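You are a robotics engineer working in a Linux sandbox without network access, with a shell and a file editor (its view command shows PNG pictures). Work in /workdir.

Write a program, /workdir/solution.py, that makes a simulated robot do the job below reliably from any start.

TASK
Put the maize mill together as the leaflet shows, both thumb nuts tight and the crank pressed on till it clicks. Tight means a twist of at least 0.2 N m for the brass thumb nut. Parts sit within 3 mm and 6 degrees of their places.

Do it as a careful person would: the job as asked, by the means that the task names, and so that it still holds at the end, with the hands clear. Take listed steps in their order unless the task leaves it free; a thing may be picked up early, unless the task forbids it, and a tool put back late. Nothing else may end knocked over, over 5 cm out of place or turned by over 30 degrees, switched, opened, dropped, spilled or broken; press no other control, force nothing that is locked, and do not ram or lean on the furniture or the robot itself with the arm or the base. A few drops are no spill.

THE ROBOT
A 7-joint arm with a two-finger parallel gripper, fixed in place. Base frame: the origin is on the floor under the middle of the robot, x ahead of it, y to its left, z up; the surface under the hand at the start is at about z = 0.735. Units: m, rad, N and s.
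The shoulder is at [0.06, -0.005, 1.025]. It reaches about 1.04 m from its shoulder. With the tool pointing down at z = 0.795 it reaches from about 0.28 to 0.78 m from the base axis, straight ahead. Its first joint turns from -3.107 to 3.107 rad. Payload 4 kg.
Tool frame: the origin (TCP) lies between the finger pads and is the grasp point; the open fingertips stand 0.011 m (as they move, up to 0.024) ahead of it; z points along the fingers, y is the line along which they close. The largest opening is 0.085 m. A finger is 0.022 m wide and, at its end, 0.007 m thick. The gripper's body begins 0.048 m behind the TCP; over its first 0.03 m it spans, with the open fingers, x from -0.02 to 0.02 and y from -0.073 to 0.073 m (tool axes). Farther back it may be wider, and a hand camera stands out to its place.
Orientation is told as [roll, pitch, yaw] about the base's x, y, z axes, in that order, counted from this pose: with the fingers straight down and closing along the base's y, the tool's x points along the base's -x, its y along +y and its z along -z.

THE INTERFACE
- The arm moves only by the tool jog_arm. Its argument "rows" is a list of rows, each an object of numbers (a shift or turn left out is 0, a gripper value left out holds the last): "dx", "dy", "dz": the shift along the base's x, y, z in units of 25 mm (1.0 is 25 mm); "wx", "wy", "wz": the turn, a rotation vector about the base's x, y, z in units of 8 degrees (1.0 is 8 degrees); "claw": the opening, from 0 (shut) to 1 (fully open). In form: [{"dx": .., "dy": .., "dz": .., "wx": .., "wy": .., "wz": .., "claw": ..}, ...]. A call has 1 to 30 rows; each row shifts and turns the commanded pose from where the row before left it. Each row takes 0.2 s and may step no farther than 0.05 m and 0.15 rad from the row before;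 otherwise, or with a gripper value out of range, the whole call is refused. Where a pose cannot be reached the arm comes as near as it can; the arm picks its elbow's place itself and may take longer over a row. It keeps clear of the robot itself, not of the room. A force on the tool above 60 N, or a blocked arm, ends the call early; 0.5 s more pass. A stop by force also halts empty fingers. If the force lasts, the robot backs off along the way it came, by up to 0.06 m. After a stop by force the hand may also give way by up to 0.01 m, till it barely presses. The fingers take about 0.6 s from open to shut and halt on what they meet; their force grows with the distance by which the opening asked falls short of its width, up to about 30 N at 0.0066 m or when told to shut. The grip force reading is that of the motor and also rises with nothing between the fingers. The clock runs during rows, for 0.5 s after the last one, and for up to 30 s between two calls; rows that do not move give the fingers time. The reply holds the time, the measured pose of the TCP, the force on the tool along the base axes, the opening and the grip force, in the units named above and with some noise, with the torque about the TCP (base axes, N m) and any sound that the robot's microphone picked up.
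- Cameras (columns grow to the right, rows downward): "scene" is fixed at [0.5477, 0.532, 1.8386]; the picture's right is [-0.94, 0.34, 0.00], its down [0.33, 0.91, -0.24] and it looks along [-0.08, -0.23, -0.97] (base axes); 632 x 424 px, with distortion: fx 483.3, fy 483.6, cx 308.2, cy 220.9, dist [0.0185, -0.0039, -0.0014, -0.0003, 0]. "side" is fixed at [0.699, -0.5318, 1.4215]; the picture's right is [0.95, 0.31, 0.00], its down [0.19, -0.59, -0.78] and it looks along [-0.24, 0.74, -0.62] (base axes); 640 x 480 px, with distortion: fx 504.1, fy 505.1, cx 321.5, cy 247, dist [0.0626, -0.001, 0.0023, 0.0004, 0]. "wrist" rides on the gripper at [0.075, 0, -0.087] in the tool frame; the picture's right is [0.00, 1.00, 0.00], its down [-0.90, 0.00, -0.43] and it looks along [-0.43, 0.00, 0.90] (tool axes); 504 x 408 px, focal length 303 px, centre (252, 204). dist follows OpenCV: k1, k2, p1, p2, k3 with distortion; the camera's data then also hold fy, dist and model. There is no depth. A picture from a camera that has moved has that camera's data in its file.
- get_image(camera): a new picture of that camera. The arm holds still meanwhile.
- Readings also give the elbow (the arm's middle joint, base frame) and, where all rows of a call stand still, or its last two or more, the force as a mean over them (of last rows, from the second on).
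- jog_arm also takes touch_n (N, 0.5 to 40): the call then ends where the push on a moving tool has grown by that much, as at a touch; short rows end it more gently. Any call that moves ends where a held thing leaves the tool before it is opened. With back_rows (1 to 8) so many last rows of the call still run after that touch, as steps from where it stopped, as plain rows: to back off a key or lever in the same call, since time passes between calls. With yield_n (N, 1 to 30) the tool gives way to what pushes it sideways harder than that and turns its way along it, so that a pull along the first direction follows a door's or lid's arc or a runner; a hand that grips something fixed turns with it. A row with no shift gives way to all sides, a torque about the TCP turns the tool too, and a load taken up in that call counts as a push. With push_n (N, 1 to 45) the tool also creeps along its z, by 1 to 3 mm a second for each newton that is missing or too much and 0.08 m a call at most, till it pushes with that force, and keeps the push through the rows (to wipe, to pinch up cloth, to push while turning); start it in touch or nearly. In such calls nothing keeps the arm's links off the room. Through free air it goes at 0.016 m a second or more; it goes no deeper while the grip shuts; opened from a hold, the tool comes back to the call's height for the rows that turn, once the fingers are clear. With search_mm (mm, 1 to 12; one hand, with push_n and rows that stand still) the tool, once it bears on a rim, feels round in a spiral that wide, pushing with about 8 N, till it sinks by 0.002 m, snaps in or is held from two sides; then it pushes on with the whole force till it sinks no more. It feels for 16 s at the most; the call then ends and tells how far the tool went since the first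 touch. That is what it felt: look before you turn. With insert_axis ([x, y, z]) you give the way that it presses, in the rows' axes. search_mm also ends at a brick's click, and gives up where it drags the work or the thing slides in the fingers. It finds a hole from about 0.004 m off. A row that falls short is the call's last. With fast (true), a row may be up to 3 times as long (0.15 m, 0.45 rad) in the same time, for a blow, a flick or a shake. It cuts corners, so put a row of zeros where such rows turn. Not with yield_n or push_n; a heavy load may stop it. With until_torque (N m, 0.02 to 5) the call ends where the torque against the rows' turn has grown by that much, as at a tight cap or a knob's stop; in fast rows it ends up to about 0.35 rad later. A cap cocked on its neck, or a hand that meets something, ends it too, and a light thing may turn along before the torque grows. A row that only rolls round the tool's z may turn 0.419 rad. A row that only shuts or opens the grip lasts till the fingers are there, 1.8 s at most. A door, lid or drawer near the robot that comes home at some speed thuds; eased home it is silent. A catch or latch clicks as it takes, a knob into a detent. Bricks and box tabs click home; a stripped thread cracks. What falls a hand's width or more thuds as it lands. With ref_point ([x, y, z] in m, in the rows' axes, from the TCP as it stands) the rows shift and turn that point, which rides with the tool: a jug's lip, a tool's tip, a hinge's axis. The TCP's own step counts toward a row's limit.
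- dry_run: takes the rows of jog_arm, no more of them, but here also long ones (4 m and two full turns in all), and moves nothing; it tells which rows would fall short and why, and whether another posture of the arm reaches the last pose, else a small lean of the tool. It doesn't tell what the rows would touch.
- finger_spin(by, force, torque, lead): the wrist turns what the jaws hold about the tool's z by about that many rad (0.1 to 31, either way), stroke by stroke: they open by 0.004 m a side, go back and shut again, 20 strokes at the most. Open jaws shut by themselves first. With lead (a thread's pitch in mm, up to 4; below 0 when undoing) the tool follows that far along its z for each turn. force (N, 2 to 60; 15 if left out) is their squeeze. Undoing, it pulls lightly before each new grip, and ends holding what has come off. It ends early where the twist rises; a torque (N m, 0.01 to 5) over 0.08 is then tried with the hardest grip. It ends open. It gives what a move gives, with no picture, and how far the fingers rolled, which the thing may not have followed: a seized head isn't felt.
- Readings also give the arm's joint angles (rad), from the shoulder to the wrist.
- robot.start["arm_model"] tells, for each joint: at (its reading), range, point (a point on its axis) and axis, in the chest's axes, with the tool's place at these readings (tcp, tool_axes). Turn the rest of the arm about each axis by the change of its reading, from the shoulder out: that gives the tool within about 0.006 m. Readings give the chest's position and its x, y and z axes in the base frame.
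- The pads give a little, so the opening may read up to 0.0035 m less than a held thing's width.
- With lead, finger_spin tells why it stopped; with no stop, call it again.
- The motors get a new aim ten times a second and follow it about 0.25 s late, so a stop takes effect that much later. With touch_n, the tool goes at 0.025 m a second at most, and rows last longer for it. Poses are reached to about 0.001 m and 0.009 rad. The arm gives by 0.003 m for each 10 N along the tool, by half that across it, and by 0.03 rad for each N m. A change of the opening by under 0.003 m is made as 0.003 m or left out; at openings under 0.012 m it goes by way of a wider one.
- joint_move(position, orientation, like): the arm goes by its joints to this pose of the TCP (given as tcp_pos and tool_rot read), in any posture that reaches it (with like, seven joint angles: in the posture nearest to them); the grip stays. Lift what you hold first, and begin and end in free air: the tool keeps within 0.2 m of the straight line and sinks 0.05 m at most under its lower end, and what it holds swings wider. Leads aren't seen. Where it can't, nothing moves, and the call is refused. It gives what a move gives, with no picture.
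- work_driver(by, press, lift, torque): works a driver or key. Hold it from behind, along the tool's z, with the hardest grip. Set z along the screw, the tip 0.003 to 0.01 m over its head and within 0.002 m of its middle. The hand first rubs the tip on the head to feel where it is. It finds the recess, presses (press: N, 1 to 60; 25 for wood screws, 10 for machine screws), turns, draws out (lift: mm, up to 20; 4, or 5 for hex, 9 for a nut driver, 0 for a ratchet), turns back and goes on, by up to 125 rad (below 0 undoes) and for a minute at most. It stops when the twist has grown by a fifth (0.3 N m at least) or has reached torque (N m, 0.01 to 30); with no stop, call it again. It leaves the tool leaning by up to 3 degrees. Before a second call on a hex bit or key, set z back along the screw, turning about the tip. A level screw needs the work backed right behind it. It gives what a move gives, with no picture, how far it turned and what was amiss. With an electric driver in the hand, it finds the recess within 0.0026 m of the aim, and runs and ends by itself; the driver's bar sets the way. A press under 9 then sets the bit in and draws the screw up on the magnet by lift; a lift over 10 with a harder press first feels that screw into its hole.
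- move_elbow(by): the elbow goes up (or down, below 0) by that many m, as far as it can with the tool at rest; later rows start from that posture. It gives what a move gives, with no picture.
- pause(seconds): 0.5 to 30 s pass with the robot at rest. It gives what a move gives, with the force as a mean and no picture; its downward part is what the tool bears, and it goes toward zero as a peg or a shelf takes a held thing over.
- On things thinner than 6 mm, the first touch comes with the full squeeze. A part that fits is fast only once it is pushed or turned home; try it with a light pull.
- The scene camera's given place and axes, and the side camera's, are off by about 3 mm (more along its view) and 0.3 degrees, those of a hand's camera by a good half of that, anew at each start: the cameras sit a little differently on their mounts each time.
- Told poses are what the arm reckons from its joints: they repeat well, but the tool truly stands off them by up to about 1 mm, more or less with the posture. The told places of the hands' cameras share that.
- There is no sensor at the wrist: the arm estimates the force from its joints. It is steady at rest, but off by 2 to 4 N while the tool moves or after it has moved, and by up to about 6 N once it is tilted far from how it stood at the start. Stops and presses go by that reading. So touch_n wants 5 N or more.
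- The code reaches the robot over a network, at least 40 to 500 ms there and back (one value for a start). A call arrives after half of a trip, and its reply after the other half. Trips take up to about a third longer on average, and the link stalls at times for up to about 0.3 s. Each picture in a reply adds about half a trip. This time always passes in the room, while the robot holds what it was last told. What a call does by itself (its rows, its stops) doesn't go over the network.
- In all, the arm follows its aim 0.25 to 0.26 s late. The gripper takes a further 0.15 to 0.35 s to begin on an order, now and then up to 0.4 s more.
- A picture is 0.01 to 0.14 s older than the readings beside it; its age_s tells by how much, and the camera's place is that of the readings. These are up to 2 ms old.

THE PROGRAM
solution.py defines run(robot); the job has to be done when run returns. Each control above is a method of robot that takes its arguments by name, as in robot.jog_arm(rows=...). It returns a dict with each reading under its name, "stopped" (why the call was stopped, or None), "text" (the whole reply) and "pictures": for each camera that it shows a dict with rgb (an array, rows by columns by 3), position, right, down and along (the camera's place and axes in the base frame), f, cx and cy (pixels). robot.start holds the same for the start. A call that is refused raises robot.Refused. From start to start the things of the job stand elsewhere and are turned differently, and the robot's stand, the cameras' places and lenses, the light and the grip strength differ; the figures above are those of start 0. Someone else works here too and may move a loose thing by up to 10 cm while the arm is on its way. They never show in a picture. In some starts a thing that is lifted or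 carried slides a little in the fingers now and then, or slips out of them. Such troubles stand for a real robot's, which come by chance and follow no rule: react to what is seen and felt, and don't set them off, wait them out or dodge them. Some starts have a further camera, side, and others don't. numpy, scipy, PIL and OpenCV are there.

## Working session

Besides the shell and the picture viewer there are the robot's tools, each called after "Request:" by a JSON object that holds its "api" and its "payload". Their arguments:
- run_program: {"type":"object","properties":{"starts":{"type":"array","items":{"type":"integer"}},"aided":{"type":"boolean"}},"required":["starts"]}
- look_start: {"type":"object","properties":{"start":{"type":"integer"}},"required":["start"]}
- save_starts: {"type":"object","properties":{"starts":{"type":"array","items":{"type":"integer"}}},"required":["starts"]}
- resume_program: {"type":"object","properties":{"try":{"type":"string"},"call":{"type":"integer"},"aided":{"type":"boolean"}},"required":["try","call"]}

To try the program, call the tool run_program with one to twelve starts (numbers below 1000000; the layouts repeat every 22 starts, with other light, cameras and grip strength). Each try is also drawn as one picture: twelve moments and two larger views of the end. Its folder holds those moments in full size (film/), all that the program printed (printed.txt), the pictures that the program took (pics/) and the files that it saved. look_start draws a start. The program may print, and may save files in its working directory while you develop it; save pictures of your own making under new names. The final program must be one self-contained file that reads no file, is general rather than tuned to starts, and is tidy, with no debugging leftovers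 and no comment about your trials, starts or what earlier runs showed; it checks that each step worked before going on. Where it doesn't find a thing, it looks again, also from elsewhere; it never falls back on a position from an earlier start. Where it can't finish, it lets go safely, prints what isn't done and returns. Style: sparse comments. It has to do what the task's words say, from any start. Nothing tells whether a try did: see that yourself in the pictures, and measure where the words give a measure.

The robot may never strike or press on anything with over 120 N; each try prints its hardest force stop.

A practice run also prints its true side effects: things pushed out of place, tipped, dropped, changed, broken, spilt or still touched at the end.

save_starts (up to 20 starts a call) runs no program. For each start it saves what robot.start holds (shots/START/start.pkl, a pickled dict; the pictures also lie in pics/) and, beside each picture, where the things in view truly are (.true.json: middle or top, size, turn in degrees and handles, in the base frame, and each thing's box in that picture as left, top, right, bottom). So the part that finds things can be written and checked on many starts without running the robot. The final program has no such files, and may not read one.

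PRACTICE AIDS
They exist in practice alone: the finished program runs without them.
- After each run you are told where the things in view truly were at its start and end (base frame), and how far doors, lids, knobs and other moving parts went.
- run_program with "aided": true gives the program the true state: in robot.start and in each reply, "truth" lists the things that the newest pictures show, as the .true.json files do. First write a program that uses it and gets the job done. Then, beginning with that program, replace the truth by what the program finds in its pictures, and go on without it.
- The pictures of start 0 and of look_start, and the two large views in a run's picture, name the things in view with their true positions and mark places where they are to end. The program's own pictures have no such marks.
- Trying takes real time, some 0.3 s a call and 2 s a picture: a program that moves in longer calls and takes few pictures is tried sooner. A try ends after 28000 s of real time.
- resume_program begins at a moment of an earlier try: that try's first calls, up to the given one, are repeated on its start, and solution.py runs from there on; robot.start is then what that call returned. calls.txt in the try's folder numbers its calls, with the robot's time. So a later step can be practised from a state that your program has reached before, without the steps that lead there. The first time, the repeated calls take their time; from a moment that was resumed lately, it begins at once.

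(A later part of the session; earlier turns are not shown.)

```bash
cd /workdir && cat src/30_view.py src/35_find.py
```

```text
# ---------------------------------------------------------------- pictures and fits

def sample(image, uv, how=cv2.INTER_LINEAR):
    uv = np.asarray(uv, np.float32)
    flat = uv.reshape(-1, 2)
    padded = np.zeros((-(-len(flat) // 256) * 256 or 256, 2), np.float32)
    padded[:len(flat)] = flat
    out = cv2.remap(image, padded.reshape(-1, 256, 2), None, how)
    return out.reshape(len(padded), -1)[:len(flat)].reshape(uv.shape[:-1] + image.shape[2:])


def edge_field(image, blur):
    """Per pixel: edge contrast times the unit vector of twice the edge's normal angle."""
    smooth = cv2.GaussianBlur(image, (0, 0), blur)
    gx, gy = (cv2.Scharr(smooth, cv2.CV_32F, *d, scale=1 / 32) for d in ((1, 0), (0, 1)))
    xx, yy, xy = ((a * b).mean(2) for a, b in ((gx, gx), (gy, gy), (gx, gy)))
    light = cv2.GaussianBlur(image.mean(2), (0, 0), 5) + 25
    return np.dstack([xx - yy, 2 * xy]) / (np.sqrt(xx + yy + 1e-3) * light)[..., None]


class View:
    """A picture with its camera's pose; for the wrist camera also the tool's pose and opening."""
    FAINT = 0.03

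    def __init__(self, picture, gap=None):
        self.rgb = np.asarray(picture['rgb'])
        told = np.array([picture[k] for k in ('right', 'down', 'along')], float).T
        self.camera = pose(picture['position'], Rotation.from_matrix(told).as_matrix())
        self.tool, self.gap, self.load = None, gap, []
        self.f = np.array([picture['f'], picture.get('fy', picture['f'])], float)
        self.centre = np.array([picture['cx'], picture['cy']], float) - 0.5
        self.dist = np.array(picture.get('dist', np.zeros(5)), float)
        self.size = np.array(self.rgb.shape[1::-1])
        self.field = edge_field(self.rgb.astype(np.float32), 0.7)
        self.kept = {}

    @property
    def eye(self):
        return self.camera[:3, 3]

    def from_camera(self, camera, tool):
        other = copy.copy(self)
        other.camera, other.tool = camera, tool
        return other

    def holding(self, shape, hold):
        other = copy.copy(self)
        other.load = [(shape, self.tool @ hold)]
        return other

    def in_tool_frame(self):
        return self.from_camera(inv(self.tool) @ self.camera, np.eye(4))

    def project(self, P):
        Q = (np.asarray(P) - self.eye) @ self.camera[:3, :3]
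        xy = Q[..., :2] / np.maximum(Q[..., 2:], 1e-3)
        if self.dist.any():
            k1, k2, p1, p2, _ = self.dist
            x, y = np.clip(xy[..., 0], -2, 2), np.clip(xy[..., 1], -2, 2)
            rr = x * x + y * y
            k = 1 + rr * (k1 + k2 * rr)
            xy = np.stack([x * k + 2 * p1 * x * y + p2 * (rr + 2 * x * x),
                           y * k + 2 * p2 * x * y + p1 * (rr + 2 * y * y)], -1)
        return xy * self.f + self.centre

    def within(self, uv, margin=3):
        return ((uv > margin) & (uv < self.size - 1 - margin)).all(-1)

    def clear(self):
        """1 where the picture shows the room, 0 on the hand and the border."""
        if 'clear' not in self.kept:
            mask = np.zeros(self.rgb.shape[:2], np.float32)
            mask[2:-2, 2:-2] = 1
            for block in finger_shape(round(self.gap / MM)).solids if self.tool is not None else ():
                corners = put(self.tool, list(itertools.product(*zip(block.lo - MM, block.hi + MM))))
                cv2.fillConvexPoly(mask, cv2.convexHull(np.int32(np.clip(self.project(corners), -5000, 5000))), 0)
            self.kept['clear'] = mask
        return self.kept['clear']

    def seen(self, shape, T, others=(), hand=True):
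        """The shape's outline at pose T, less what the hand and other things hide."""
        P, D = shape.outline(put(inv(T), self.eye))
        W = put(T, P)
        keep = self.within(self.project(W))
        if hand and self.tool is not None:
            others = [*others, *self.load, (finger_shape(round(self.gap / MM)), self.tool)]
        for other, U in others:
            back = inv(U)
            keep[keep] = ~other.hides(put(back, W[keep]), put(back, self.eye), 0.3 * MM)
        return P[keep], D[keep]

    def normals(self, W, D):
        uv = self.project(W)
        d = unit(self.project(W + 1e-4 * D) - uv)
        n = np.stack([-d[..., 1], d[..., 0]], -1)
        return uv, n, np.stack([n[..., 0] ** 2 - n[..., 1] ** 2, 2 * n[..., 0] * n[..., 1]], -1)

    def nearest_edges(self, W, D, reach):
        """For each outline point: its normal, the offset to the likeliest edge, that edge's weight."""
        uv, n, double = self.normals(W, D)
        step = 0.5 if reach < 2 else 1.0
        d = step * np.arange(-int(2.5 * reach / step) - 1, int(2.5 * reach / step) + 2)
        s = (sample(self.field, uv[:, None] + d[:, None] * n[:, None], cv2.INTER_CUBIC) * double[:, None]).sum(2)
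        s = np.maximum(s, 0)
        left, mid, right = s[:, :-2], s[:, 1:-1], s[:, 2:]
        at = d[1:-1] + step * 0.5 * (right - left) / np.maximum(2 * mid - left - right, 1e-9)
        weight = np.where((mid > left) & (mid >= right),
                          mid ** 2 / (mid ** 2 + self.FAINT ** 2) * np.exp(-0.5 * np.minimum((at / reach) ** 2, 50)), 0)
        best = np.arange(len(uv)), weight.argmax(1)
        return n, np.where(weight[best] > 0, at[best], 0), weight[best]


def pixel_slopes(view, W, n, about):
    """How far points move along their image normals per shift and per turn about a point."""
    R = view.camera[:3, :3]
    Q = (W - view.eye) @ R
    g = (np.c_[n, -(n * Q[:, :2]).sum(1) / Q[:, 2]] * view.f[0] / Q[:, 2:]) @ R.T
    return np.c_[g, np.cross(W - about, g)]


class Fit:
    def __init__(self, T, score, scores, count, spread):
        self.T, self.score, self.scores, self.count, self.spread = T, score, scores, count, spread


def fit(shape, T0, views, loose, others=(), reaches=(3, 2, 1.3, 1), about=None, frame=None, start=None, hand=True):
    """Moves the shape till its outline lies on the pictures' edges.

    loose: how far it may stray from T0 along and about the axes of frame (mm and degrees),
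    turning about its own point `about`.
    """
    about = shape.middle if about is None else about
    axes = np.kron(np.eye(2), np.eye(3) if frame is None else frame)
    prior = axes @ np.diag((np.array(loose) * np.repeat([MM, DEG], 3) + 1e-7) ** -2.0) @ axes.T
    T = T0 if start is None else start
    H = prior
    for k, reach in enumerate(reaches):
        if k % 2 == 0:
            outlines = [(v, *v.seen(shape, T, others, hand)) for v in views]
        for _ in range(3):
            centre = put(T, about)
            strayed = np.r_[centre - put(T0, about), turn_of(T[:3, :3] @ T0[:3, :3].T)]
            H, g, weights = prior.copy(), -prior @ strayed, []
            for view, P, D in outlines:
                if len(P) < 8:
                    weights.append(np.zeros(0))
                    continue
                W = put(T, P)
                n, offset, weight = view.nearest_edges(W, D @ T[:3, :3].T, reach)
                J = pixel_slopes(view, W, n, centre)
                weights.append(weight)
                Jw = J.T * (weight / (2 * reach) ** 2)
                H += Jw @ J
                g += Jw @ offset
            move = np.linalg.solve(H, g)
            T = shifted(turned(T, turn(move[3:]), centre), move[:3])
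    count = sum(len(w) for w in weights)
    return Fit(T, sum(w.sum() for w in weights) / (count + 10), [w.mean() if len(w) else np.nan for w in weights],
               count, np.linalg.inv(H))


# ---------------------------------------------------------------- finding things

class Map:
    """A level grid onto which pictures are laid; its columns run along the frame's x."""

    def __init__(self, frame, half_x, half_y, cell):
        self.frame, self.cell = frame, cell
        self.size = np.ceil(np.array([half_x, half_y]) / cell / 4).astype(int) * 8

    def place(self, column, row, z):
        xy = (np.stack([column, row], -1) - (self.size - 1) / 2) * self.cell
        return put(self.frame, np.concatenate([xy, 0 * xy[..., :1]], -1)) * [1, 1, 0] + z * Z

    def lay(self, view, image, z):
        """The image as if all of it lay at height z, and where it has something to show."""
        coarse = np.meshgrid(*(np.arange(-4.5, n + 8, 8) for n in self.size))
        uv = np.clip(view.project(self.place(*coarse, z)), -2000, 3000).astype(np.float32)
        uv = cv2.resize(uv, None, fx=8, fy=8)[8:-8, 8:-8]
        return cv2.remap(image, uv, None, cv2.INTER_LINEAR), cv2.remap(view.clear(), uv, None, cv2.INTER_NEAREST)

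    def rise(self, views, shade, z, cap):
        """The mean gradient over the views of a colour measure, its size limited to cap."""
        total, count = 0, 0.5
        for view in views:
            laid, shown = self.lay(view, shade(view.rgb.astype(np.float32) + 8), z)
            shown = cv2.erode(shown, np.ones((5, 5)))
            laid = cv2.GaussianBlur(laid, (0, 0), 1)
            g = np.dstack([cv2.Scharr(laid, cv2.CV_32F, *d, scale=1 / 32) for d in ((1, 0), (0, 1))])
            total += g * (shown / np.sqrt((g * g).sum(2) + cap ** 2))[..., None]
            count += shown
        return total / np.sqrt(count)[..., None]

    def match(self, field, P, V):
        """For each cell: the sum over points P (from that cell) of the field along their vectors V."""
        at = P[:, :2] / self.cell
        half = np.ceil(np.abs(at).max(0)).astype(int) + 1
        kernel = np.zeros((2, 2 * half[1] + 1, 2 * half[0] + 1), np.float32)
        low = np.floor(at).astype(int)
        for corner in itertools.product((0, 1), (0, 1)):
            column, row = (low + corner + half).T
            for k in (0, 1):
                np.add.at(kernel[k], (row, column), V[:, k] * (1 - np.abs(low + corner - at)).prod(1))
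        return sum(cv2.filter2D(np.ascontiguousarray(field[..., k]), -1, kernel[k], borderType=cv2.BORDER_CONSTANT)
                   for k in (0, 1))

    def best(self, field, P, V, yaws, z):
        """The level pose at which points with vectors match the field best."""
        found = []
        for yaw in yaws:
            R = turn(Z * yaw)
            _, score, _, cell = cv2.minMaxLoc(self.match(field, P @ R.T, V @ R.T))
            found.append((score, pose(self.place(*cell, z), self.frame[:3, :3] @ R)))
        return max(found, key=lambda f: f[0])[1]


def find_board(views):
    """The board is yellower than the table. Its y points away from the robot."""
    grid = Map(pose(0.3 * X), 0.85, 1.05, 6 * MM)
    field = grid.rise(views, lambda c: np.clip(c[..., 1] / c[..., 0], 0, 1) * (c[..., 2] < 0.8 * c[..., 1] + 8),
                      BOARD_TOP, 0.006)
    top = BOARD.edge[:, 2] > -MM / 10
    P, V = BOARD.edge[top], np.cross(Z, BOARD.along[top])
    V = -V * np.sign((P * V).sum(1))[:, None]
    T = grid.best(field, P, V, np.arange(0, 180, 1.5) * DEG, BOARD_TOP)
    return T if T[:3, 1] @ T[:3, 3] > 0 else T @ pose(R=turn(Z * np.pi))


def find_leaflet(views, board):
    """By its white lower edge behind the board; the pose's z runs up the sheet."""
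    grid = Map(board @ pose(0.26 * Y), 0.75, 0.14, 3 * MM)
    field = grid.rise(views, lambda c: np.clip(c[..., 2] / c[..., 0], 0, 1), TABLE, 0.025)
    P = np.linspace(-X, X, 100) * LEAFLET_WIDTH / 2
    return grid.best(field, P, Y + 0 * P, np.arange(-25, 25, 1.0) * DEG, TABLE) @ pose(R=turn(-LEAFLET_LEAN * X))


def greenness(rgb):
    c = cv2.GaussianBlur(rgb.astype(np.float32), (0, 0), 0.6) + 4
    return np.clip((c[..., 1] / c[..., 0] - 1) / 0.12, 0, 1) * np.clip((c[..., 1] / c[..., 2] - 0.98) / 0.06, 0, 1)


def colour_match(kind, T, views):
    """From 0 to 1: how much of the part has its kind's colour, against the wood round it."""
    skin, middle = kind.shape.skin, put(T, kind.shape.middle)
    P = put(T, skin[::len(skin) // 200 + 1])
    around = middle + np.array([level(a) for a in steps(0, 2 * np.pi, 0.2)]) * (kind.shape.radius + 15 * MM)
    shares = []
    for view in views:
        own, wood = (sample(view.rgb, uv[sample(view.clear(), uv) > 0.9]) + 6.0
                     for uv in (view.project(P), view.project(around)))
        wood = wood[(wood[:, 0] > wood[:, 1]) & (wood[:, 1] > 1.1 * wood[:, 2])]
        if len(own) > len(P) / 2 and len(wood) > 5:
            r, g, b = (own / np.median(wood, axis=0)).T
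            shares.append(np.mean({'green': own[:, 1] > 1.05 * own[:, 0], 'brass': b < 0.75 * g, 'dark': g < 0.5,
                                   'pale': (b > 1.3 * r) & (own[:, 1] < 1.1 * own[:, 0])}[kind.colour]))
    return min(np.mean(shares) / kind.coloured[0 if abs(T[2, 2]) > 0.5 else -1], 1) if shares else 0.5


def resting(shape, R):
    """The pose in which the shape, turned by R, rests with its middle over the origin."""
    return pose(-(R @ shape.middle) * [1, 1, 0] - Z * (shape.skin @ R[2]).min(), R)


class Search:
    """Looks for shapes over a stretch of the table, by how well all views agree on their edges."""
    LAYER = 3 * MM

    def __init__(self, views, frame, half_x, half_y, green):
        self.grid, self.views, self.layers = Map(frame, half_x, half_y, (3 if green else 1.6) * MM), views, {}
        self.fields = []
        for view in views:
            field = edge_field(np.dstack([100 * greenness(view.rgb)] * 2), 1) if green else view.field
            size = np.linalg.norm(field, axis=2, keepdims=True)
            pixels = self.grid.cell * view.f[0] / (view.eye[2] - BOARD_TOP)
            field = cv2.GaussianBlur(field * size / (size ** 2 + 0.05 ** 2), (0, 0), 0.6 * pixels)
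            c, s = level(-2 * heading(frame[:3, :3].T @ view.camera[:3, 0]))[:2]
            self.fields.append(field @ np.array([[c, -s], [-s, -c]], np.float32))

    def layer(self, k):
        if k not in self.layers:
            laid = [self.grid.lay(v, f, TABLE + k * self.LAYER) for v, f in zip(self.views, self.fields)]
            self.layers[k] = (sum(f * shown[..., None] for f, shown in laid)
                              / (sum(shown for _, shown in laid) + 0.7)[..., None]).astype(np.float16)
        return self.layers[k].astype(np.float32)

    def peaks(self, shape, rest, yaws, floors, count):
        """The likeliest poses; floors gives each height that it may rest at with the cells where it may."""
        P, D = shape.outline(put(inv(rest), Z))
        P, D = put(rest, P), D @ rest[:3, :3].T
        flat = np.abs(D[:, 2]) < 0.75
        P, angle = P[flat], np.arctan2(D[flat, 0], -D[flat, 1])
        k = np.round(P[:, 2] / self.LAYER).astype(int)
        main = [n for n in np.argsort(-np.bincount(k))[:3] if (k == n).mean() > 0.1]
        scores, poses = [], []
        for yaw, (floor, allowed) in itertools.product(yaws, floors):
            R, V = turn(Z * yaw), np.c_[np.cos(2 * (angle + yaw)), np.sin(2 * (angle + yaw))]
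            base = round((floor - TABLE) / self.LAYER)
            scores.append(allowed * sum(self.grid.match(self.layer(base + n), P[k == n] @ R.T, V[k == n]) for n in main))
            poses.append((floor, pose(R=self.grid.frame[:3, :3] @ R) @ rest))
        which, score = np.argmax(scores, axis=0), np.max(scores, axis=0)
        found = []
        for _ in range(count):
            _, top, _, cell = cv2.minMaxLoc(score)
            if top <= 0:
                break
            floor, T = poses[which[cell[::-1]]]
            found.append((top / np.isin(k, main).sum(), shifted(T, self.grid.place(*cell, floor))))
            cv2.circle(score, cell, int(max(0.4 * shape.radius, 0.012) / self.grid.cell), 0, -1)
        return found


def off_board(board, P):
    return (np.abs(put(inv(board), P)[..., :2]) - BOARD_SIZE / 2).max(-1)


def over_wood(board, P):
    """How far points are clear of the board and the table."""
    return np.minimum(np.maximum(off_board(board, P), P[..., 2] - BOARD_TOP), P[..., 2] - TABLE)


def floor_under(board, P):
    return np.where(off_board(board, P) < 0, BOARD_TOP, TABLE)


def flattened(kind, T, board):
    """The nearest pose in which the part stands or lies flat."""
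    R = T[:3, :3] @ turn(X * np.pi * (kind.flips and T[2, 2] < 0))
    angle = min(np.abs([0, *kind.lying]) * DEG, key=lambda a: abs(tilt(R) - a))
    R = swing(R[:, 2], level(heading(R[:, 2])) * np.sin(angle) + Z * np.cos(angle)) @ R
    if angle and kind.period:
        R = swing(R[:, 0], unit(np.cross(Z, R[:, 2])) * np.sign(np.cross(Z, R[:, 2]) @ R[:, 0])) @ R
    middle = put(T, kind.shape.middle)
    return shifted(resting(kind.shape, R), [*middle[:2], floor_under(board, middle)])


def leaning(kind, T, board):
    """Poses near T in which the part leans on the board's edge."""
    middle = put(T, kind.shape.middle)
    at = put(inv(board), middle)[:2]
    i = np.argmax(np.abs(at) - BOARD_SIZE / 2)
    poses = []
    for angle in kind.leaning if abs(off_board(board, middle)) < kind.shape.radius else ():
        R = turn(np.cross(Z, board[:3, i]) * np.sign(at[i]) * abs(angle) * DEG) @ upright(T)[:3, :3]
        U = shifted(resting(kind.shape, R), middle * [1, 1, 0])
        skin = put(U, kind.shape.skin)
        poses.append(shifted(U, Z * (floor_under(board, skin) - skin[:, 2]).max()))
    return poses


def locate(kind, T, views, board, others=(), wide=False):
    """The likeliest pose of a loose part near T. Its score counts how well the part could rest so."""
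    shape, centre = kind.shape, put(T, kind.shape.middle)
    reaches = (6, 4, 3, 2, 1.3, 1)
    free = fit(shape, T, views, [4, 4, 3, 5, 5, 6], others, reaches)
    if wide and free.score < 0.7:
        tipped = [turned(T, turn(12 * DEG * level(a)), centre) for a in steps(0, 2 * np.pi, 1.5) if free.score > 0.3]
        tried = [fit(shape, U, views, [5, 5, 5, 12, 12, 10], others, reaches[1:5]) for U in tipped + leaning(kind, T, board)]
        free = fit(shape, max([free, *tried], key=lambda f: f.score).T, views, [3, 3, 3, 8, 8, 8], others, reaches[3:])
    fits = [free] + [fit(shape, flattened(kind, U, board), views, [3, 3, 0.7, 0.2, 0.2, 5], others, reaches[2:])
                     for U in (free.T, T)[:1 + wide]]
    for found in fits:
        gap = over_wood(board, put(found.T, shape.skin)).min() / MM
        found.score -= 0.04 * (found is free) + 0.02 * max(-gap - 2, min(gap - 2, 4), 0)
    return max(fits, key=lambda f: f.score)


def by_lugs(T, views):
    """The ring's pose, turned to where its lugs are seen."""
    return max((fit(LUGS, T @ pose(R=turn(Z * a)), views, [0, 0, 0, 0, 0, 1.5], [(RING.shape, T @ pose(R=turn(Z * a)))], (1.3,))
                for a in np.arange(0, 180, 4) * DEG), key=lambda f: f.score).T


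def overlap(kind, T, other, U):
    if norm(put(T, kind.shape.middle) - put(U, other.shape.middle)) > kind.shape.radius + other.shape.radius:
        return False
    gaps = cKDTree(put(U, other.shape.skin)).query(put(T, kind.shape.skin))[0]
    return (gaps < 3 * MM).mean() > 0.06


def find_parts(views, wanted, board, leaflet, known, least):
    """Finds parts of the wanted kinds, apart from the known ones. Gives (kind, pose) for those of enough merit."""
    searches = {green: Search(views, board, 0.58, 0.3, green) for green in {k.colour == 'green' for k in wanted}}
    pool = []

    def propose(kind, tilts, taken):
        search = searches[kind.colour == 'green']
        cells = search.grid.place(*np.meshgrid(*(np.arange(n) for n in search.grid.size)), TABLE)
        sheet = put(inv(leaflet), cells)
        free = (np.abs(sheet[..., 0]) > LEAFLET_WIDTH / 2 + 0.01) | (sheet[..., 2] < -0.005)
        if taken:
            skins = cKDTree(np.vstack([put(U, k.shape.skin)[:, :2] for k, U in taken]))
            free &= skins.query(cells[..., :2], distance_upper_bound=0.006)[0] > 0.005
        beyond = off_board(board, cells)
        floors = [(BOARD_TOP, free & (beyond < 0.02)), (TABLE, free & (beyond > -0.01))]
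        for angle in tilts:
            period = 2 * np.pi if angle and not (kind.flips and angle == 90) else np.pi if angle else kind.period
            yaws = np.arange(0, period, min(0.009 / kind.shape.radius, 0.5)) if period else [0]
            rest = resting(kind.shape, turn(angle * DEG * X))
            for agreement, T in search.peaks(kind.shape, rest, yaws, floors, wanted.count(kind) + 4):
                if colour_match(kind, T, views) < 0.15 or any(overlap(kind, T, k, U) for k, U in taken):
                    continue
                found = locate(kind, T, views, board, wide=True)
                colour = colour_match(kind, found.T, views)
                pool.append((kind, found.T, found.score + 0.3 * (colour - 1) + 0.2 * (agreement - 0.3)))
                note('     cand', kind.name, angle, agreement, found.score, colour, put(found.T, kind.shape.middle) / MM, tilt(found.T) / DEG)  #D

    def choose(enough):
        chosen = []
        for kind, T, merit in sorted(pool, key=lambda c: -c[2]):
            if (merit > enough and sum(k is kind for k, _ in chosen) < wanted.count(kind)
                    and not any(overlap(kind, T, k, U) or overlap(k, U, kind, T) for k, U in [*chosen, *known])):
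                chosen.append((kind, T))
                if enough < 0.6: note('found', kind.name, merit, put(T, kind.shape.middle), tilt(T) / DEG)  #D
        return chosen

    kinds = list(dict.fromkeys(wanted))
    for kind in kinds:
        propose(kind, [0], known)
    sure = choose(0.62)
    for kind in kinds:
        if sum(k is kind for k, _ in sure) < wanted.count(kind) or kind is CRANK:
            propose(kind, kind.lying + kind.leaning, known + [(k, U) for k, U in sure if k is not CRANK])
    return choose(least)
```

```bash
cd /workdir && cat src/40_arm.py src/50_plan.py; cat dev.py build.sh q.sh nt.sh
```

```text
# ---------------------------------------------------------------- the arm

def tool_pose(reply):
    return pose(reply['tcp_pos'], Rotation.from_euler('xyz', reply['tool_rot']).as_matrix() @ DOWN)


class Reach:
    """What the arm can do with its elbow up."""

    def __init__(self, start):
        model = start['arm_model']
        chest = pose(start['chest position'], np.array(start['chest axes']).T)
        self.shoulder, elbow, wrist = put(chest, model['point'])[[1, 3, 5]]
        self.upper, self.fore = norm(elbow - self.shoulder), norm(wrist - elbow)
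        self.hand = norm(put(chest, model['tcp']) - wrist)
        self.limit = np.array(model['range'])[:, 1]
        self.near, self.far = (norm(self.upper * X + self.fore * level(a)) for a in (self.limit[3] - 0.02, 0.3))

    def wrist(self, T):
        return T[:3, 3] - self.hand * T[:3, 2] - self.shoulder

    def joints(self, T):
        w = self.wrist(T)
        d = np.clip(norm(w), self.near, self.far)
        bend = np.arccos((d * d - self.upper ** 2 - self.fore ** 2) / (2 * self.upper * self.fore))
        lift = np.arccos(w[2] / norm(w)) - np.arcsin(self.fore * np.sin(bend) / d)
        M = (turn(Z * heading(w)) @ turn(Y * (lift + bend))).T @ T[:3, :3] @ turn(Z * np.pi)
        q5, q6, q7 = -heading(M[:, 2]), np.arccos(np.clip(M[2, 2], -1, 1)), -np.arctan2(M[2, 1], -M[2, 0])
        if abs(q5) > 2.0:
            q5, q6, q7 = wrap(q5 + np.pi), -q6, wrap(q7 + np.pi)
        return np.array([heading(w), lift, 0, bend, q5, q6, q7])

    def strain(self, T):
        """A cost that rises towards the limits, and is infinite beyond them."""
        d, q = norm(self.wrist(T)), self.joints(T)
        spare = np.array([(d - self.near) / 0.03, (self.far - d) / 0.02, (self.limit[5] - 0.08 - abs(q[5])) / 0.15,
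                          (self.limit[6] - 0.2 - abs(q[6])) / 0.35])
        if spare.min() < 0:
            return np.inf
        return 2 * np.exp(-spare).sum() + np.exp(-max(q[5], 0) / 0.3) + 0.5 * (q[4] / 1.5) ** 2

    def drawn_in(self, T):
        """The pose, moved to or from the shoulder's axis as far as the arm's length asks."""
        w = self.wrist(T)
        least, most = (np.sqrt(max(d * d - w[2] ** 2, 0.15 ** 2)) for d in (self.near + MM, self.far - MM))
        r = norm(w[:2])
        return shifted(T, level(heading(w)) * (np.clip(r, least, most) - r))

    def facing(self, point):
        """An easy pose of the tool at a point."""
        return pose(point, turn(Z * heading(point - self.shoulder)) @ turn(-25 * DEG * Y) @ turn(np.pi * Z) @ DOWN)

    def attitude(self, T, q7):
        """The tool's lean and twist, as seen from the shoulder and unwound like the last joint."""
        R = turn(-Z * heading(T[:3, 3] - self.shoulder)) @ T[:3, :3]
        lean = swing(-Z, R[:, 2])
        twist = heading((lean.T @ R @ DOWN)[:, 0])
        return np.r_[turn_of(lean)[:2], q7 - np.pi + wrap(twist - q7 + np.pi)]

    def between(self, A, q7, B):
        """Poses from A to B that keep the last joint off its stop."""
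        a, b = self.attitude(A, q7), self.attitude(B, self.joints(B)[6])
        n = int(max(norm(B[:3, 3] - A[:3, 3]) / 0.025, norm(b - a) / 0.2)) + 1
        path = []
        for t in np.linspace(0, 1, n + 1):
            p, c = A[:3, 3] + t * (B[:3, 3] - A[:3, 3]), a + t * (b - a)
            path.append(pose(p, turn(Z * heading(p - self.shoulder)) @ turn(c * [1, 1, 0]) @ turn(Z * c[2]) @ DOWN))
        return path


class Arm:
    """The robot's controls. Rows count from the commanded pose, which is kept in aim."""

    def __init__(self, robot):
        self.robot, self.reach, self.mount = robot, Reach(robot.start), MOUNT
        self.offset = np.zeros(3)  # between the readings and the places told with the pictures
        self.clicked = False
        self.read(robot.start)
        self.aim = self.at

    def read(self, reply):
        self.reply, self.at = reply, shifted(tool_pose(reply), self.offset)
        self.gap, self.q = reply['finger_gap'], np.array(reply['joint angles'])
        self.force = np.array(reply.get('mean force', reply['force']))
        self.listen(reply)

    def listen(self, reply):
        self.clicked |= bool(re.search(r'heard:.*(snap|click)', reply['text']))

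    def call(self, control, **arguments):
        """A control that moves the arm by itself."""
        self.read(getattr(self.robot, control)(**arguments))
        self.aim = self.at
        note(control, {k: v for k, v in arguments.items() if k != 'rows'}, self.force, self.gap / MM, [l for l in self.reply['text'].split('\n') if not l.startswith(('clock', 'tcp', 'tool_r', 'force', 'mean f', 'finger_g', 'joint', 'elbow', 'chest'))])  #D
        return self.reply['stopped'] or ''

    def jog(self, path, step=0.04, rest=0, **how):
        """Runs through the poses; tells whether it got to the end."""
        rows, ends, a = [], [], self.aim
        for b in path:
            shift, spin = b[:3, 3] - a[:3, 3], turn_of(b[:3, :3] @ a[:3, :3].T)
            n = int(max(norm(shift) / step, norm(spin) / 0.14) * 0.999) + 1
            row = np.r_[shift / 0.025, spin / (8 * DEG)] / n
            rows += [dict(zip(('dx', 'dy', 'dz', 'wx', 'wy', 'wz'), row.round(6).tolist()))] * n
            ends += [pose(a[:3, 3] + shift * t, turn(spin * t) @ a[:3, :3]) for t in np.arange(1, n + 1) / n]
            a = b
        rows, ends = rows + [{}] * rest, ends + [a] * rest
        for i in range(0, len(rows), 30):
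            self.read(self.robot.jog_arm(rows=rows[i:i + 30], **how))
            self.aim = ends[i:i + 30][-1]
            if self.reply['stopped'] or 'out of reach' in self.reply['text']:
                note('  halted', (self.reply['stopped'] or 'reach')[:50], self.force, self.q, (self.at - self.aim)[:3, 3] / MM)  #D
                self.aim = self.at
                return False
        if 'push_n' in how or 'yield_n' in how:
            self.aim = self.at
        return True

    def settle(self, T, point=0 * X, within=0.5 * MM):
        """In free air: brings the measured pose to T, above all a point given in the tool's frame."""
        for k in range(4):
            spin = turn_of(T[:3, :3] @ self.at[:3, :3].T)
            off = put(T, point) - put(self.at, point)
            askew = k < 2 and norm(spin) > 0.007
            if not askew and norm(off * [1, 1, 0.5]) < within:
                break
            goal = shifted(self.aim, off if norm(off) > MM else 0.7 * off)
            if not self.jog([turned(goal, turn(spin), put(goal, point)) if askew else goal], 0.01):
                raise Trouble('the arm was stopped while lining up')
        note('  settled', k, off / MM, spin * 1000)  #D

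    def open(self, gap):
        self.read(self.robot.jog_arm(rows=[{'claw': float(np.clip(gap / FULL_GAP, 0, 1))}]))

    def look(self):
        reply = self.robot.get_image(camera='wrist')
        self.listen(reply)
        view = View(reply['pictures']['wrist'], self.gap)
        view.id = len(LOG) - 1  #D
        self.at = view.camera @ inv(MOUNT)
        self.offset += 0.6 * (self.at[:3, 3] - self.reply['tcp_pos'] - self.offset)
        return view.from_camera(self.at @ self.mount, self.at)

    def calibrate(self, views):
        """Finds how the camera sits on the hand, from the open fingers in these views."""
        found = fit(PadOutline(), np.eye(4), [v.from_camera(MOUNT, None) for v in views], [2, 2, 2, 0.15, 0.15, 0.15],
                    reaches=(6, 4, 3, 2, 1.3, 1))
        note('mount', found.score, found.T[:3, 3] / MM, turn_of(found.T[:3, :3]) / DEG)  #D
        self.mount = inv(found.T) @ MOUNT
        return [v.from_camera(v.tool @ self.mount, v.tool) for v in views]


# ---------------------------------------------------------------- room to move

BACK_OFF, MOST_LEAN = 0.03, 63
SPINS = [pose(R=turn(Z * a)) for a in np.arange(0, 360, 15) * DEG]


def hand_blocks(gap):
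    h, tip = gap / MM / 2, tip_reach(gap) / MM
    wide = max(64, h + 32)
    return [b for s in (-1, 1) for b in (
        Block(-11, 11, s * h, s * (h + 8), tip - 38, tip), Block(-9, 9, s * (h + 7), s * (h + 14), tip - 38, tip - 6),
        Block(-18, 18, s * h, s * (h + 32), tip - 70, tip - 37))] + [
        Block(-20, 20, -wide, wide, -100, -48), Block(-38, 38, -40, 40, -130, -76), Block(-58, -35, -16, 16, -118, -78),
        Block(35, 98, -15, 15, -128, -76), Block(38, 86, -50, 50, -168, -128), Block(-48, 48, -48, 48, -360, -130)]


def backed(T, by=BACK_OFF):
    return T @ pose(-Z * by)


class Thing:
    def __init__(self, kind, T):
        self.kind, self.T, self.fitted = kind, T, False

    @property
    def skin(self):
        return put(self.T, self.kind.shape.skin)

    @property
    def middle(self):
        return put(self.T, self.kind.shape.middle)

    @property
    def loose(self):
        return not self.fitted and self.kind not in (FOOT, HOLDER)

    def poses(self):
        """The poses in which it looks as it does."""
        spins = SPINS[:1] if self.kind.period else SPINS
        return [self.T @ flip @ spin for flip in [np.eye(4)] + [self.kind.flip] * self.kind.flips for spin in spins]

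    def nearest(self, T):
        """Of the poses that look like T, the one nearest to its own."""
        if self.kind.flips and T[:3, 2] @ self.T[:3, 2] < 0:
            T = T @ self.kind.flip
        spin = heading(T[:3, :3].T @ self.T[:3, 0])
        return T @ pose(R=turn(Z * (spin - wrap(spin, self.kind.period) if self.kind.period else spin)))


class Move:
    """A thing, a grip, the thing's pose where it is taken and where it is let go, and their cost."""

    def __init__(self, thing, grip, source, place, cost):
        self.thing, self.grip, self.source, self.place, self.cost = thing, grip, source, place, cost
        self.final = False


class World:
    """What stands where, and which ways are clear."""
    WALL = 0.32  # from the board's middle
    CELL, BESIDE, ABOVE = 0.005, 0.02, 0.015

    def __init__(self, reach, board, leaflet):
        self.reach, self.board, self.leaflet, self.things = reach, board, leaflet, []
        sheet = Block(-LEAFLET_WIDTH / 2 / MM - 15, LEAFLET_WIDTH / 2 / MM + 15, -15, -14, 0, LEAFLET_HEIGHT / MM + 10)
        rim = np.vstack([P for P, _ in BOARD.solids[0].edges(4 * MM)])
        self.fixed = np.vstack([put(leaflet, sheet.skin(0.012)), put(board, rim[rim[:, 2] > -MM / 10])])

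    def one(self, kind):
        for thing in self.things:
            if thing.kind is kind:
                return thing
        raise Trouble(f'no {kind.name} is to be seen')

    def missing(self):
        kinds = [FOOT] + [kind for kind, _ in ORDER]
        for thing in self.things:
            if thing.kind in kinds:
                kinds.remove(thing.kind)
        return kinds

    def update(self, thing, T):
        """Gives the thing a new pose; what is fitted to the foot goes along with it."""
        was, thing.T = thing.T, thing.nearest(T)
        for t in self.things:
            if thing.kind is FOOT and t.fitted:
                t.T = thing.T @ inv(was) @ t.T

    def seat(self, kind, side):
        return upright(self.one(FOOT).T) @ pose([side * ROD_X * MM, 0, kind.seat])

    def over_seat(self, kind, side, within):
        """The part of this kind that is at or above its seat, if there is one."""
        seat = self.seat(kind, side)
        return next((t for t in self.things if t.kind is kind and norm((t.T - seat)[:2, 3]) < within), None)

    def cloud(self, but=None):
        return np.vstack([self.fixed] + [t.skin for t in self.things if t is not but])

    def shapes(self, *but):
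        return [(t.kind.shape, t.T) for t in self.things if t not in but]

    def past_wall(self, P):
        return put(inv(self.board), P)[..., 1] - self.WALL

    def crowding(self, poses, gap, cloud):
        """A cost that rises as the hand comes near things, and is infinite if it would touch one."""
        lo, hi = (np.array(v) for v in zip(*[(b.lo, b.hi) for b in hand_blocks(gap)]))
        corners = np.where(np.array(list(itertools.product((0, 1), repeat=3)))[:, None], lo, hi)
        least = np.ones(len(lo))
        for T in poses:
            W = put(T, corners)
            least = np.minimum(least, np.minimum(W[..., 2] - floor_under(self.board, W), -self.past_wall(W)).min(0))
            Q = put(inv(T), cloud[((cloud > W.min((0, 1)) - 0.015) & (cloud < W.max((0, 1)) + 0.015)).all(1)])
            Q = Q[((Q > lo.min(0) - 0.015) & (Q < hi.max(0) + 0.015)).all(1), None]
            d = np.maximum(np.maximum(lo - Q, Q - hi), 0)
            least = np.minimum(least, np.sqrt((d * d).sum(2).min(0, initial=1)))
            if least.min() < MM:
                return np.inf
        return np.exp(-least / (6 * MM)).sum()

    def access(self, kind, P, grip, rise, cloud, limit=np.inf):
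        """The cost of taking or leaving a part at P, which has to rise by so much to come free."""
        T, own = P @ grip.T, put(P, kind.shape.skin)
        lean = (np.pi - tilt(T)) / DEG
        if lean > MOST_LEAN:
            return np.inf
        cost = (lean / 40) ** 1.5 / 2 + sum(self.reach.strain(U) for U in (T, shifted(T, rise * Z), backed(T))) / 3
        way_out = [T, backed(T, BACK_OFF / 2)] + [shifted(backed(T), z * Z) for z in np.arange(0, 0.21, 0.02)]
        for poses, gap, points, weight in (
                ([T], grip.width + 5 * MM, own, 0), (way_out, grip.opening, np.vstack([cloud, own]), 1),
                ([shifted(T, z * Z) for z in np.arange(0, rise + 0.01, 0.015)], grip.width, cloud, 0.5)):
            crowding = self.crowding(poses, gap, points) if cost < limit else np.inf
            if crowding == np.inf:
                return np.inf
            cost += weight * crowding
        return cost

    def plan(self, thing, grips, places, rise):
        """The cheapest move that brings the thing to one of the places, if there is any."""
        cloud, sources, best, least = self.cloud(thing), thing.poses(), None, np.inf

        def cheapest(grip, poses, rise, limit):
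            found, poses = None, [P for P in poses if np.pi - tilt(P @ grip.T) < MOST_LEAN * DEG]
            for P in sorted(poses, key=lambda P: self.reach.strain(P @ grip.T)) if limit > 0 else ():
                cost = self.access(thing.kind, P, grip, rise, cloud, limit)
                if cost < limit:
                    limit, found = cost, P
            return limit, found

        for grip in sorted(grips, key=lambda g: g.cost) if places else ():
            taking, source = cheapest(grip, sources, 0.03, least - grip.cost - 1)
            if source is not None:
                leaving, place = cheapest(grip, places, rise, least - grip.cost - taking)
                if place is not None:
                    least = grip.cost + taking + leaving
                    best = Move(thing, grip, source, place, least)
        return best

    def roomy_spots(self, thing):
        """The points on the board with the most room round them."""
        cloud = self.cloud(thing)
        spots = put(self.board, [(u, v, 0) for u in np.arange(-0.36, 0.37, 0.02) for v in np.arange(-0.13, 0.1, 0.02)])
        spots[:, 2] = BOARD_TOP
        low, tall = (cKDTree(cloud[cloud[:, 2] > BOARD_TOP + z, :2]).query(spots[:, :2])[0] for z in (0.003, 0.1))
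        merit = (np.minimum(np.minimum(low, tall - 0.05), thing.kind.shape.radius + 0.05)
                 - 0.25 * np.abs(np.hypot(*(spots - self.reach.shoulder).T[:2]) - 0.5))
        best = []
        for _ in range(3):
            best.append(spots[merit.argmax()])
            merit[np.linalg.norm(spots - best[-1], axis=1) < 0.08] = -1
        return best

    def roomy_places(self, thing, lying):
        """Where it can stand, or else lie with its top towards the robot."""
        kind, cloud, places = thing.kind, self.cloud(thing), []
        if kind is SPINDLE and not lying:
            return [self.one(HOLDER).T @ S for S in SPINS]
        for spot in self.roomy_spots(thing):
            inward = heading(self.reach.shoulder - spot)
            turns = [turn(Z * (inward + (a + 90 * np.sign(angle)) * DEG)) @ turn(angle * DEG * X) @ S[:3, :3]
                     for a in (-45, 0, 45) for angle in kind.lying for S in SPINS[:1 if kind.period else None:6]]
            places += [shifted(resting(kind.shape, R), spot) for R in (turns if lying else [S[:3, :3] for S in SPINS[::2]])]
        near = cKDTree(cloud[cloud[:, 2] > BOARD_TOP + 0.003, :2])
        return [P for P in places if off_board(self.board, put(P, kind.shape.skin)).max() < 0
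                and near.query(put(P, kind.shape.skin)[:, :2])[0].min() > 0.015]

    def shift(self, thing, lying):
        return self.plan(thing, [*thing.kind.grips, *thing.kind.spare], self.roomy_places(thing, lying), 0.02)

    def moves(self, thing, seat, detours=(False, True)):
        """The moves that bring the thing to its seat: directly, stood up elsewhere first, or laid down before that."""
        kind, was = thing.kind, thing.T
        move = self.plan(thing, kind.grips, [seat @ S for S in SPINS[::12 if kind.period else 1]],
                         kind.mouth - kind.seat + 0.012)
        if move:
            move.final = True
            return [move]
        for n, lying in enumerate(detours):
            move = self.shift(thing, lying)
            if move:
                thing.T = move.place
                rest = self.moves(thing, seat, detours[:n])
                thing.T = was
                if rest:
                    return [move, *rest]
        return []

    def next_move(self, things, seat):
        """For the handiest of these things, or for a loose one that is in its way."""
        ways = [way for way in (self.moves(thing, seat) for thing in things) if way]
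        if ways:
            return min(ways, key=lambda way: sum(move.cost for move in way))[0]
        for thing in things:
            bare = copy.copy(self)
            bare.things = [t for t in self.things if t is thing or not t.loose]
            way = bare.moves(thing, seat)
            ends = [(way[0].source, way[0].grip), (way[-1].place, way[-1].grip)] if way else []
            for other in [t for t in self.things if t not in bare.things]:
                if any(self.access(thing.kind, P, grip, 0.03, other.skin) == np.inf for P, grip in ends):
                    move = self.shift(other, False) or self.shift(other, True)
                    if move:
                        return move
        return None

    def heights(self, but=None):
        """A function that gives the lowest safe height over points."""
        def cell(P):
            return tuple(np.clip((P[:, :2] + 1.2) / self.CELL, 0, 479).astype(int).T)

        cloud, top = self.cloud(but), np.full((480, 480), BOARD_TOP, np.float32)
        np.maximum.at(top, cell(cloud), cloud[:, 2])
        top = cv2.dilate(top, cv2.getStructuringElement(cv2.MORPH_ELLIPSE, (2 * round(self.BESIDE / self.CELL) + 1,) * 2))
        return lambda P: top[cell(P)] + self.ABOVE

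    def cleared(self, T, body, heights):
        """The pose, raised and drawn in until the body (points in the tool's frame) is well clear."""
        for _ in range(4):
            T = shifted(T, -self.board[:3, 1] * max(self.past_wall(put(T, body)).max(), 0))
            P = put(T, body)
            T = self.reach.drawn_in(shifted(T, Z * max((heights(P) - P[:, 2]).max(), 0)))
        return T

    def route(self, A, q7, B, body, heights):
        """From over A to over B, no higher than what lies between asks."""
        path = self.reach.between(A, q7, B)
        z = np.array([self.cleared(T, body, heights)[2, 3] for T in path])
        z = np.maximum(z, np.maximum(np.r_[z[1:], z[-1]], np.r_[z[0], z[:-1]]) - self.ABOVE / 2)
        z = np.minimum(np.maximum.accumulate(z), np.maximum.accumulate(z[::-1])[::-1])
        return [self.cleared(shifted(T, Z * (h - T[2, 3])), body, heights) for T, h in zip(path, z)]


import pickle, time, os, json
NOTES = []
LOG = []
STATES = {}
FITS = []
KINDS = {k.name: k for k in list(globals().values()) if isinstance(k, Kind)}
RESUME = None
def note(*a):
    np.set_printoptions(precision=2, suppress=True, linewidth=200)
    NOTES.append(f'[{len(LOG)-1}] ' + ' '.join(f'{x:.2f}' if isinstance(x, float) else str(x).replace('\n', ' | ') for x in a))
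def shape_name(s):
    return next((k.name for k in KINDS.values() if k.shape is s), None)
def keep(label, thing, found, views, others):
    d = np.r_[(put(found.T, 0 * X) - put(thing.T, 0 * X)) / MM, turn_of(found.T[:3, :3] @ thing.T[:3, :3].T) / DEG]
    note(f'  #{len(FITS)}', label, thing.kind.name, found.score, np.array(found.scores), found.count, 'moved', d)
    FITS.append(dict(label=label, kind=thing.kind.name, T0=thing.T, T=found.T, others=[(shape_name(s), T) for s, T in others],
                     views=[(v.id, v.camera, v.tool, v.gap, [(shape_name(s), T) for s, T in v.load]) for v in views]))
class Rec:
    def __init__(s, robot):
        global RESUME
        s._r = robot; s.start = robot.start; s.Refused = robot.Refused
        if os.path.exists('/workdir/resume.json') and robot.start['clock'] > 0:
            for name in json.load(open('/workdir/resume.json')):
                old = pickle.load(open(f'/workdir/runs/{name}/log.pkl', 'rb'))
                for step, st in old['states'].items():
                    if abs(old['log'][st['call']][2].get('clock', -9) - robot.start['clock']) < 3 and norm(np.array(old['log'][st['call']][2]['tcp_pos']) - robot.start['tcp_pos']) < .002:
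                        RESUME = dict(st, step=step, now=robot.start); LOG[:] = old['log'][:st['call'] + 1]; s.start = LOG[0][2]
                        STATES.update({k: v for k, v in old['states'].items() if k < step})
            assert RESUME
        else:
            s.keep('start', {}, robot.start)
    def keep(s, n, k, r):
        r = dict(r); r['pictures'] = {c: {a: b for a, b in p.items() if a != 'rgb'} for c, p in r.get('pictures', {}).items()}
        LOG.append((n, k, r))
    def __getattr__(s, n):
        def f(**k):
            r = getattr(s._r, n)(**k); s.keep(n, k, r)
            if 'hear' in r['text'] or 'sound' in r['text']: note('SOUND', [l for l in r['text'].split('\n') if 'hear' in l or 'sound' in l])
            return r
        return f
def resumed(job):
    if RESUME is None: return False
    st = RESUME; arm = job.arm
    arm.mount, arm.offset = st['mount'], st['offset']; arm.read(st['now']); arm.aim = st['aim']
    job.world = World(arm.reach, st['board'], st.get('leaflet', st['board'] @ pose([0, .3, 0], turn(-X * .52)))); job.world.fixed = st['fixed']
    for n, T, f in st['things']:
        t = Thing(KINDS[n], T); t.fitted = f; job.world.things.append(t)
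    job.lens = arm.look()
    return True
def skip(job):
    step = len(ORDER) - len(job.todo)
    if RESUME is not None and step < RESUME['step']:
        job.todo.pop(0); return True
    arm = job.arm
    arm.jog([arm.aim])
    STATES[step] = dict(call=len(LOG) - 1, mount=arm.mount, offset=arm.offset.copy(), aim=arm.aim, board=job.world.board, leaflet=job.world.leaflet, fixed=job.world.fixed,
                        things=[(t.kind.name, t.T, t.fitted) for t in job.world.things])
    note('STEP', step, 'clock', arm.reply['clock'], 'cpu', time.process_time() - T_START)
    save()
    if os.path.exists('/workdir/stop_at') and step >= int(open('/workdir/stop_at').read()):
        job.todo.clear(); return True
    return False
def save():
    pickle.dump(dict(log=LOG, states=STATES, fits=FITS, first=RESUME['call'] if RESUME else 0), open('log.pkl', 'wb'))
    open('notes.txt', 'w').write('\n'.join(NOTES) + '\n')
_run = run
def run(robot):
    global T_START
    T_START = time.process_time()
    try:
        _run(Rec(robot))
    except Exception:
        import traceback; note(traceback.format_exc()); print(traceback.format_exc()[-600:])
    finally:
        note('cpu', time.process_time() - T_START)
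        save()
cat src/[0-6]*.py dev.py > solution.py && python -c "import solution"
for r in "$@"; do echo "== $r $(grep -c PLAN runs/$r/notes.txt) plans; $(grep -E '\] cpu' runs/$r/notes.txt)"; grep -E 'TROUBLE|GIVEN|SOUND|searched|Traceback|Error' runs/$r/notes.txt | cut -c1-${W:-120}; done
# usage: nt.sh run [from-call] [to-call]
grep -v -e cand -e "] found" -e glance -e " still " -e " slid " runs/$1/notes.txt | awk -v a=${2:-0} -v b=${3:-99999} -F'[][]' '!/^\[/ || ($2>=a && $2<=b)' | sed 's/  */ /g' | cut -c1-${W:-200}
```

```bash
cd /workdir && W=170 sh nt.sh 013_start57 225 335
```

```text
[225] sink 94.00 True 94.52 [ 1.3 1.2 -1.4] [-0.27 0.02 0.1 ] 46.40
[226] halted stopped in row 12: the force on the tool changed b [ 1.5 1.8 -1.9] [ 0.72 0.68 -0.5 1.55 0.36 1. 0.36] [ 1.16 -0.32 7.5 ]
[226] sink 81.00 False 88.71 [ 1.5 1.8 -1.9] [-0.37 0.23 -0.06] 46.40
[236] #74 mill foot 0.69 [0.64 0.68 0.77] 1434 moved [-0.04 -0.16 -0.22 -0.01 -0.05 -0.06]
[236] #75 seat ring 0.64 [0.67 0.65 0.63] 619 moved [ 0.3 1.31 -0.33 -0.24 0.43 0.29]
[236] SEATED ring 0.64 [ 1.32 0.25 -0.33] [0.3 0.4 0.29]
[237] STEP 5 clock 425.50 cpu 51.35
[237] PLAN spindle 0 True 4.72 lean 14.90 from [0.74 0.2 0.81] 0.14 to [0.32 0.43 0.82] 0.00
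[242] #76 measure spindle 0.73 [0.7 0.86] 154 moved [ 0.09 -0.24 -0.31 0.16 0.02 0.01]
[245] settled 0 [ 0.45 -0. 1. ] [-0.56 -1.64 1.76]
[246] #77 measure spindle 0.72 [0.7 0.85 0.71] 224 moved [ 0.01 0.07 -0.05 -0.01 -0.01 0.01]
[247] settled 0 [ 0.3 -0.3 -0. ] [0. 0. 0.]
[248] gripped spindle 9.90 10.00 41.40 [0.81 1.6 1.77]
[250] #80 hold spindle 0.52 [0.59] 73 moved [-0.2 0.2 -0.11 -0.07 -0.03 -0.11]
[255] #81 mill foot 0.83 [0.83 0.86] 823 moved [ 0.03 0.5 0.17 -0.01 0.04 -0.08]
[257] SLID spindle 1 9.90
[257] #84 hold spindle 0.52 [0.57] 119 moved [14.32 -0.13 7.71 0.03 7.62 -0.03]
[259] SLID spindle 1 9.90
[259] #87 hold spindle 0.53 [0.59] 76 moved [-15.34 -0.12 -5.43 0.1 -7.35 0.13]
[259] #88 mill foot 0.84 [0.83 0.86 0.9 0.82] 1374 moved [-0.04 -0.16 0.21 -0. 0.01 0.02]
[259] #89 mill chamber 0.64 [0.63 0.66 0.66 0.63] 1457 moved [ 0.03 -0.06 0.37 -0.13 0.13 0.04]
[263] settled 3 [ 0.61 0.47 -0.29] [-0.74 -2.11 -1.83]
[264] SLID spindle 1 9.90
[264] #92 hold spindle 0.58 [0.65] 84 moved [ 3.16 -0.18 3.05 0.05 1.73 -0.02]
[264] #93 mill foot 0.84 [0.82 0.86 0.9 0.82 0.89] 1626 moved [-0.01 -0.04 0.08 0. 0. -0.01]
[264] #94 mill chamber 0.64 [0.63 0.66 0.66 0.63 0.66] 1684 moved [ 0.01 0.07 0.11 0.13 -0.08 0. ]
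[268] settled 3 [-0.71 0.32 -0.31] [ 4.26 -4.19 -0.93]
[269] SLID spindle 1 9.90
[269] #97 hold spindle 0.63 [0.69] 98 moved [ 4.51 0.66 1.73 -0.31 2.18 -0.05]
[269] #98 mill foot 0.85 [0.82 0.85 0.9 0.82 0.88 0.86] 1900 moved [-0.03 0.01 -0. 0.01 0. -0. ]
[269] #99 mill chamber 0.64 [0.63 0.65 0.65 0.64 0.65 0.66] 1903 moved [ 0.06 -0.02 0.06 0.01 -0.13 0.01]
[271] settled 2 [ 0.16 -0.11 -0.56] [ 3.76 -0.78 -2.02]
[272] SLID spindle 1 9.90
[272] #102 hold spindle 0.60 [0.66] 106 moved [ 0.68 0.21 13.22 -0.09 1.3 -0.01]
[272] #103 mill foot 0.84 [0.8 0.85 0.9 0.82 0.86 0.86 0.88] 2202 moved [ 0.01 0.03 -0.04 0.01 0. -0. ]
[272] #104 mill chamber 0.65 [0.63 0.65 0.63 0.66 0.65 0.68 0.66] 2144 moved [ 0.04 -0.03 0.08 -0.05 -0.14 0.03]
[274] settled 2 [ 0.33 -0.34 0.29] [-0.57 5.17 -0.96]
[275] sink 83.00 True 82.11 [-0.2 1.4 -0.6] [-0.15 0.02 0.11] 9.90
[276] sink 71.00 True 71.61 [ 0.1 3.7 -0.1] [-0.15 0.34 0. ] 9.90
[287] #105 mill foot 0.82 [0.83 0.82 0.84] 1466 moved [ 0.02 0.21 0.13 -0. -0.02 0.04]
[287] #106 seat spindle 0.26 [0.27 0.31 0.23] 336 moved [ 0.02 0.58 -1.78 1.29 -0.29 0. ]
[287] SEATED spindle 0.26 [-0.53 -0.21 -1.78] [-0.25 1.3 0. ]
[287] TROUBLE the spindle does not sit at its place
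[309] #107 stock long pillar 0.78 [0.86 0.73 nan nan nan nan nan nan 0.77 0.88] 417 moved [ 0. 0.09 -0.33 -0.07 -0.04 0. ]
[309] #108 stock nut 0.82 [ nan nan nan nan nan 0.9 0.83 nan nan nan] 186 moved [-0.38 0.22 -0.12 0.58 0.06 -0.01]
[309] #109 stock bridge 0.83 [ nan nan nan 0.85 0.81 0.81 0.87 0.84 nan nan] 1363 moved [-0.26 0.12 0.16 0.5 0.47 0.05]
[309] #110 stock long pillar 0.80 [0.86 0.79 0.8 nan nan nan nan 0.71 0.79 0.88] 514 moved [ 0.03 0.15 -0.47 0.09 -0.08 0.01]
[309] #111 stock foot 0.77 [0.76 0.78 0.8 0.79 nan nan 0.79 0.77 0.82 0.61] 3918 moved [ 0.15 -0.34 0.15 0.05 0.05 -0.02]
[309] #112 stock hopper 0.71 [ nan nan 0.7 0.74 0.67 0.69 0.73 0.66 nan nan] 2354 moved [-0.64 -0.1 -0.36 0. 0.44 -0. ]
[309] #113 stock nut 0.75 [ nan nan nan nan nan 0.78 0.79 0.77 0.7 nan] 323 moved [-0.39 0.24 -0.2 0.64 0.43 0.01]
[309] #114 stock crank 0.75 [ nan nan 0.73 0.77 0.78 nan nan nan nan nan] 719 moved [ 0.24 0.33 0.21 -0.34 0.27 0.35]
[309] #115 stock cone 0.74 [0.77 0.73 nan nan nan nan nan nan nan 0.97] 330 moved [-0.17 0.11 0.12 -0.37 0.59 -0. ]
[309] #116 stock spindle 0.21 [ nan nan nan nan nan 0.25 0.2 nan nan nan] 209 moved [ 5.31 -1.84 0.4 -0.66 -2.53 0.01]
[333] #117 stock long pillar 0.77 [0.85 0.72 nan nan nan nan nan nan 0.75 0.87 0.78 0.82 0.67 nan nan nan nan nan 0.59 0.86] 829 moved [-0.85 0.5 -0.59 0.21 0.36 0.01]
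[333] #118 stock nut 0.83 [ nan nan nan nan nan 0.89 0.82 nan nan nan nan nan nan nan 0.82 0.85 0.83 0.86 nan nan] 560 moved [-0.58 0.13 -0.87 0.39 0.39 -0.01]
[333] #119 stock bridge 0.83 [ nan nan nan 0.85 0.8 0.81 0.86 0.81 nan nan nan nan nan 0.82 0.88 0.82 0.8 0.89 nan nan] 2852 moved [-0.18 0.14 -0.35 0.25 -0.7 -0.05]
[333] #120 stock long pillar 0.80 [0.85 0.77 0.8 nan nan nan nan 0.71 0.76 0.87 nan 0.81 nan nan nan nan nan nan 0.78 0.85] 986 moved [-0.22 0.25 -0.35 0.01 -0.17 0.01]
[333] #121 stock foot 0.76 [0.73 0.78 0.77 0.8 nan nan 0.78 0.77 0.81 0.59 0.8 0.72 0.72 0.78 0.74 nan nan 0.73 0.83 0.82] 6810 moved [-0.3 -0.15 0.09 0.03 0.15 0.01]
[333] #122 stock hopper 0.69 [ nan nan 0.69 0.73 0.67 0.69 0.72 0.64 nan nan nan nan 0.67 0.69 0.72 0.53 0.66 0.77 nan nan] 4544 moved [-0.28 -0.26 -0.21 -0.32 -0.17 -0.0
[333] #123 stock nut 0.77 [ nan nan nan nan nan 0.77 0.8 0.77 0.7 nan nan nan 0.82 0.84 0.84 nan 0.76 0.81 0.73 nan] 775 moved [-0.89 0.56 -0.7 1.23 1.18 -0.04]
[333] #124 stock crank 0.73 [ nan nan 0.71 0.77 0.77 nan nan nan nan nan nan nan nan 0.72 0.75 0.68 nan nan nan nan] 1507 moved [-0.42 -0.15 -0.54 -0.38 0.11 0.52]
[333] #125 stock cone 0.73 [0.73 0.73 nan nan nan nan nan nan nan 0.96 0.76 0.75 0.62 nan nan nan nan nan nan nan] 608 moved [-0.44 0.36 0.26 0. -0.04 0. ]
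[333] #126 stock spindle 0.18 [ nan nan nan nan nan 0.23 0.21 nan nan nan nan nan nan nan 0.21 0.3 0.14 0.13 nan nan] 651 moved [ 5.77 -1.23 -0.23 0.19 -2.54 0.01]
[333] TROUBLE no spindle is to be seen
```

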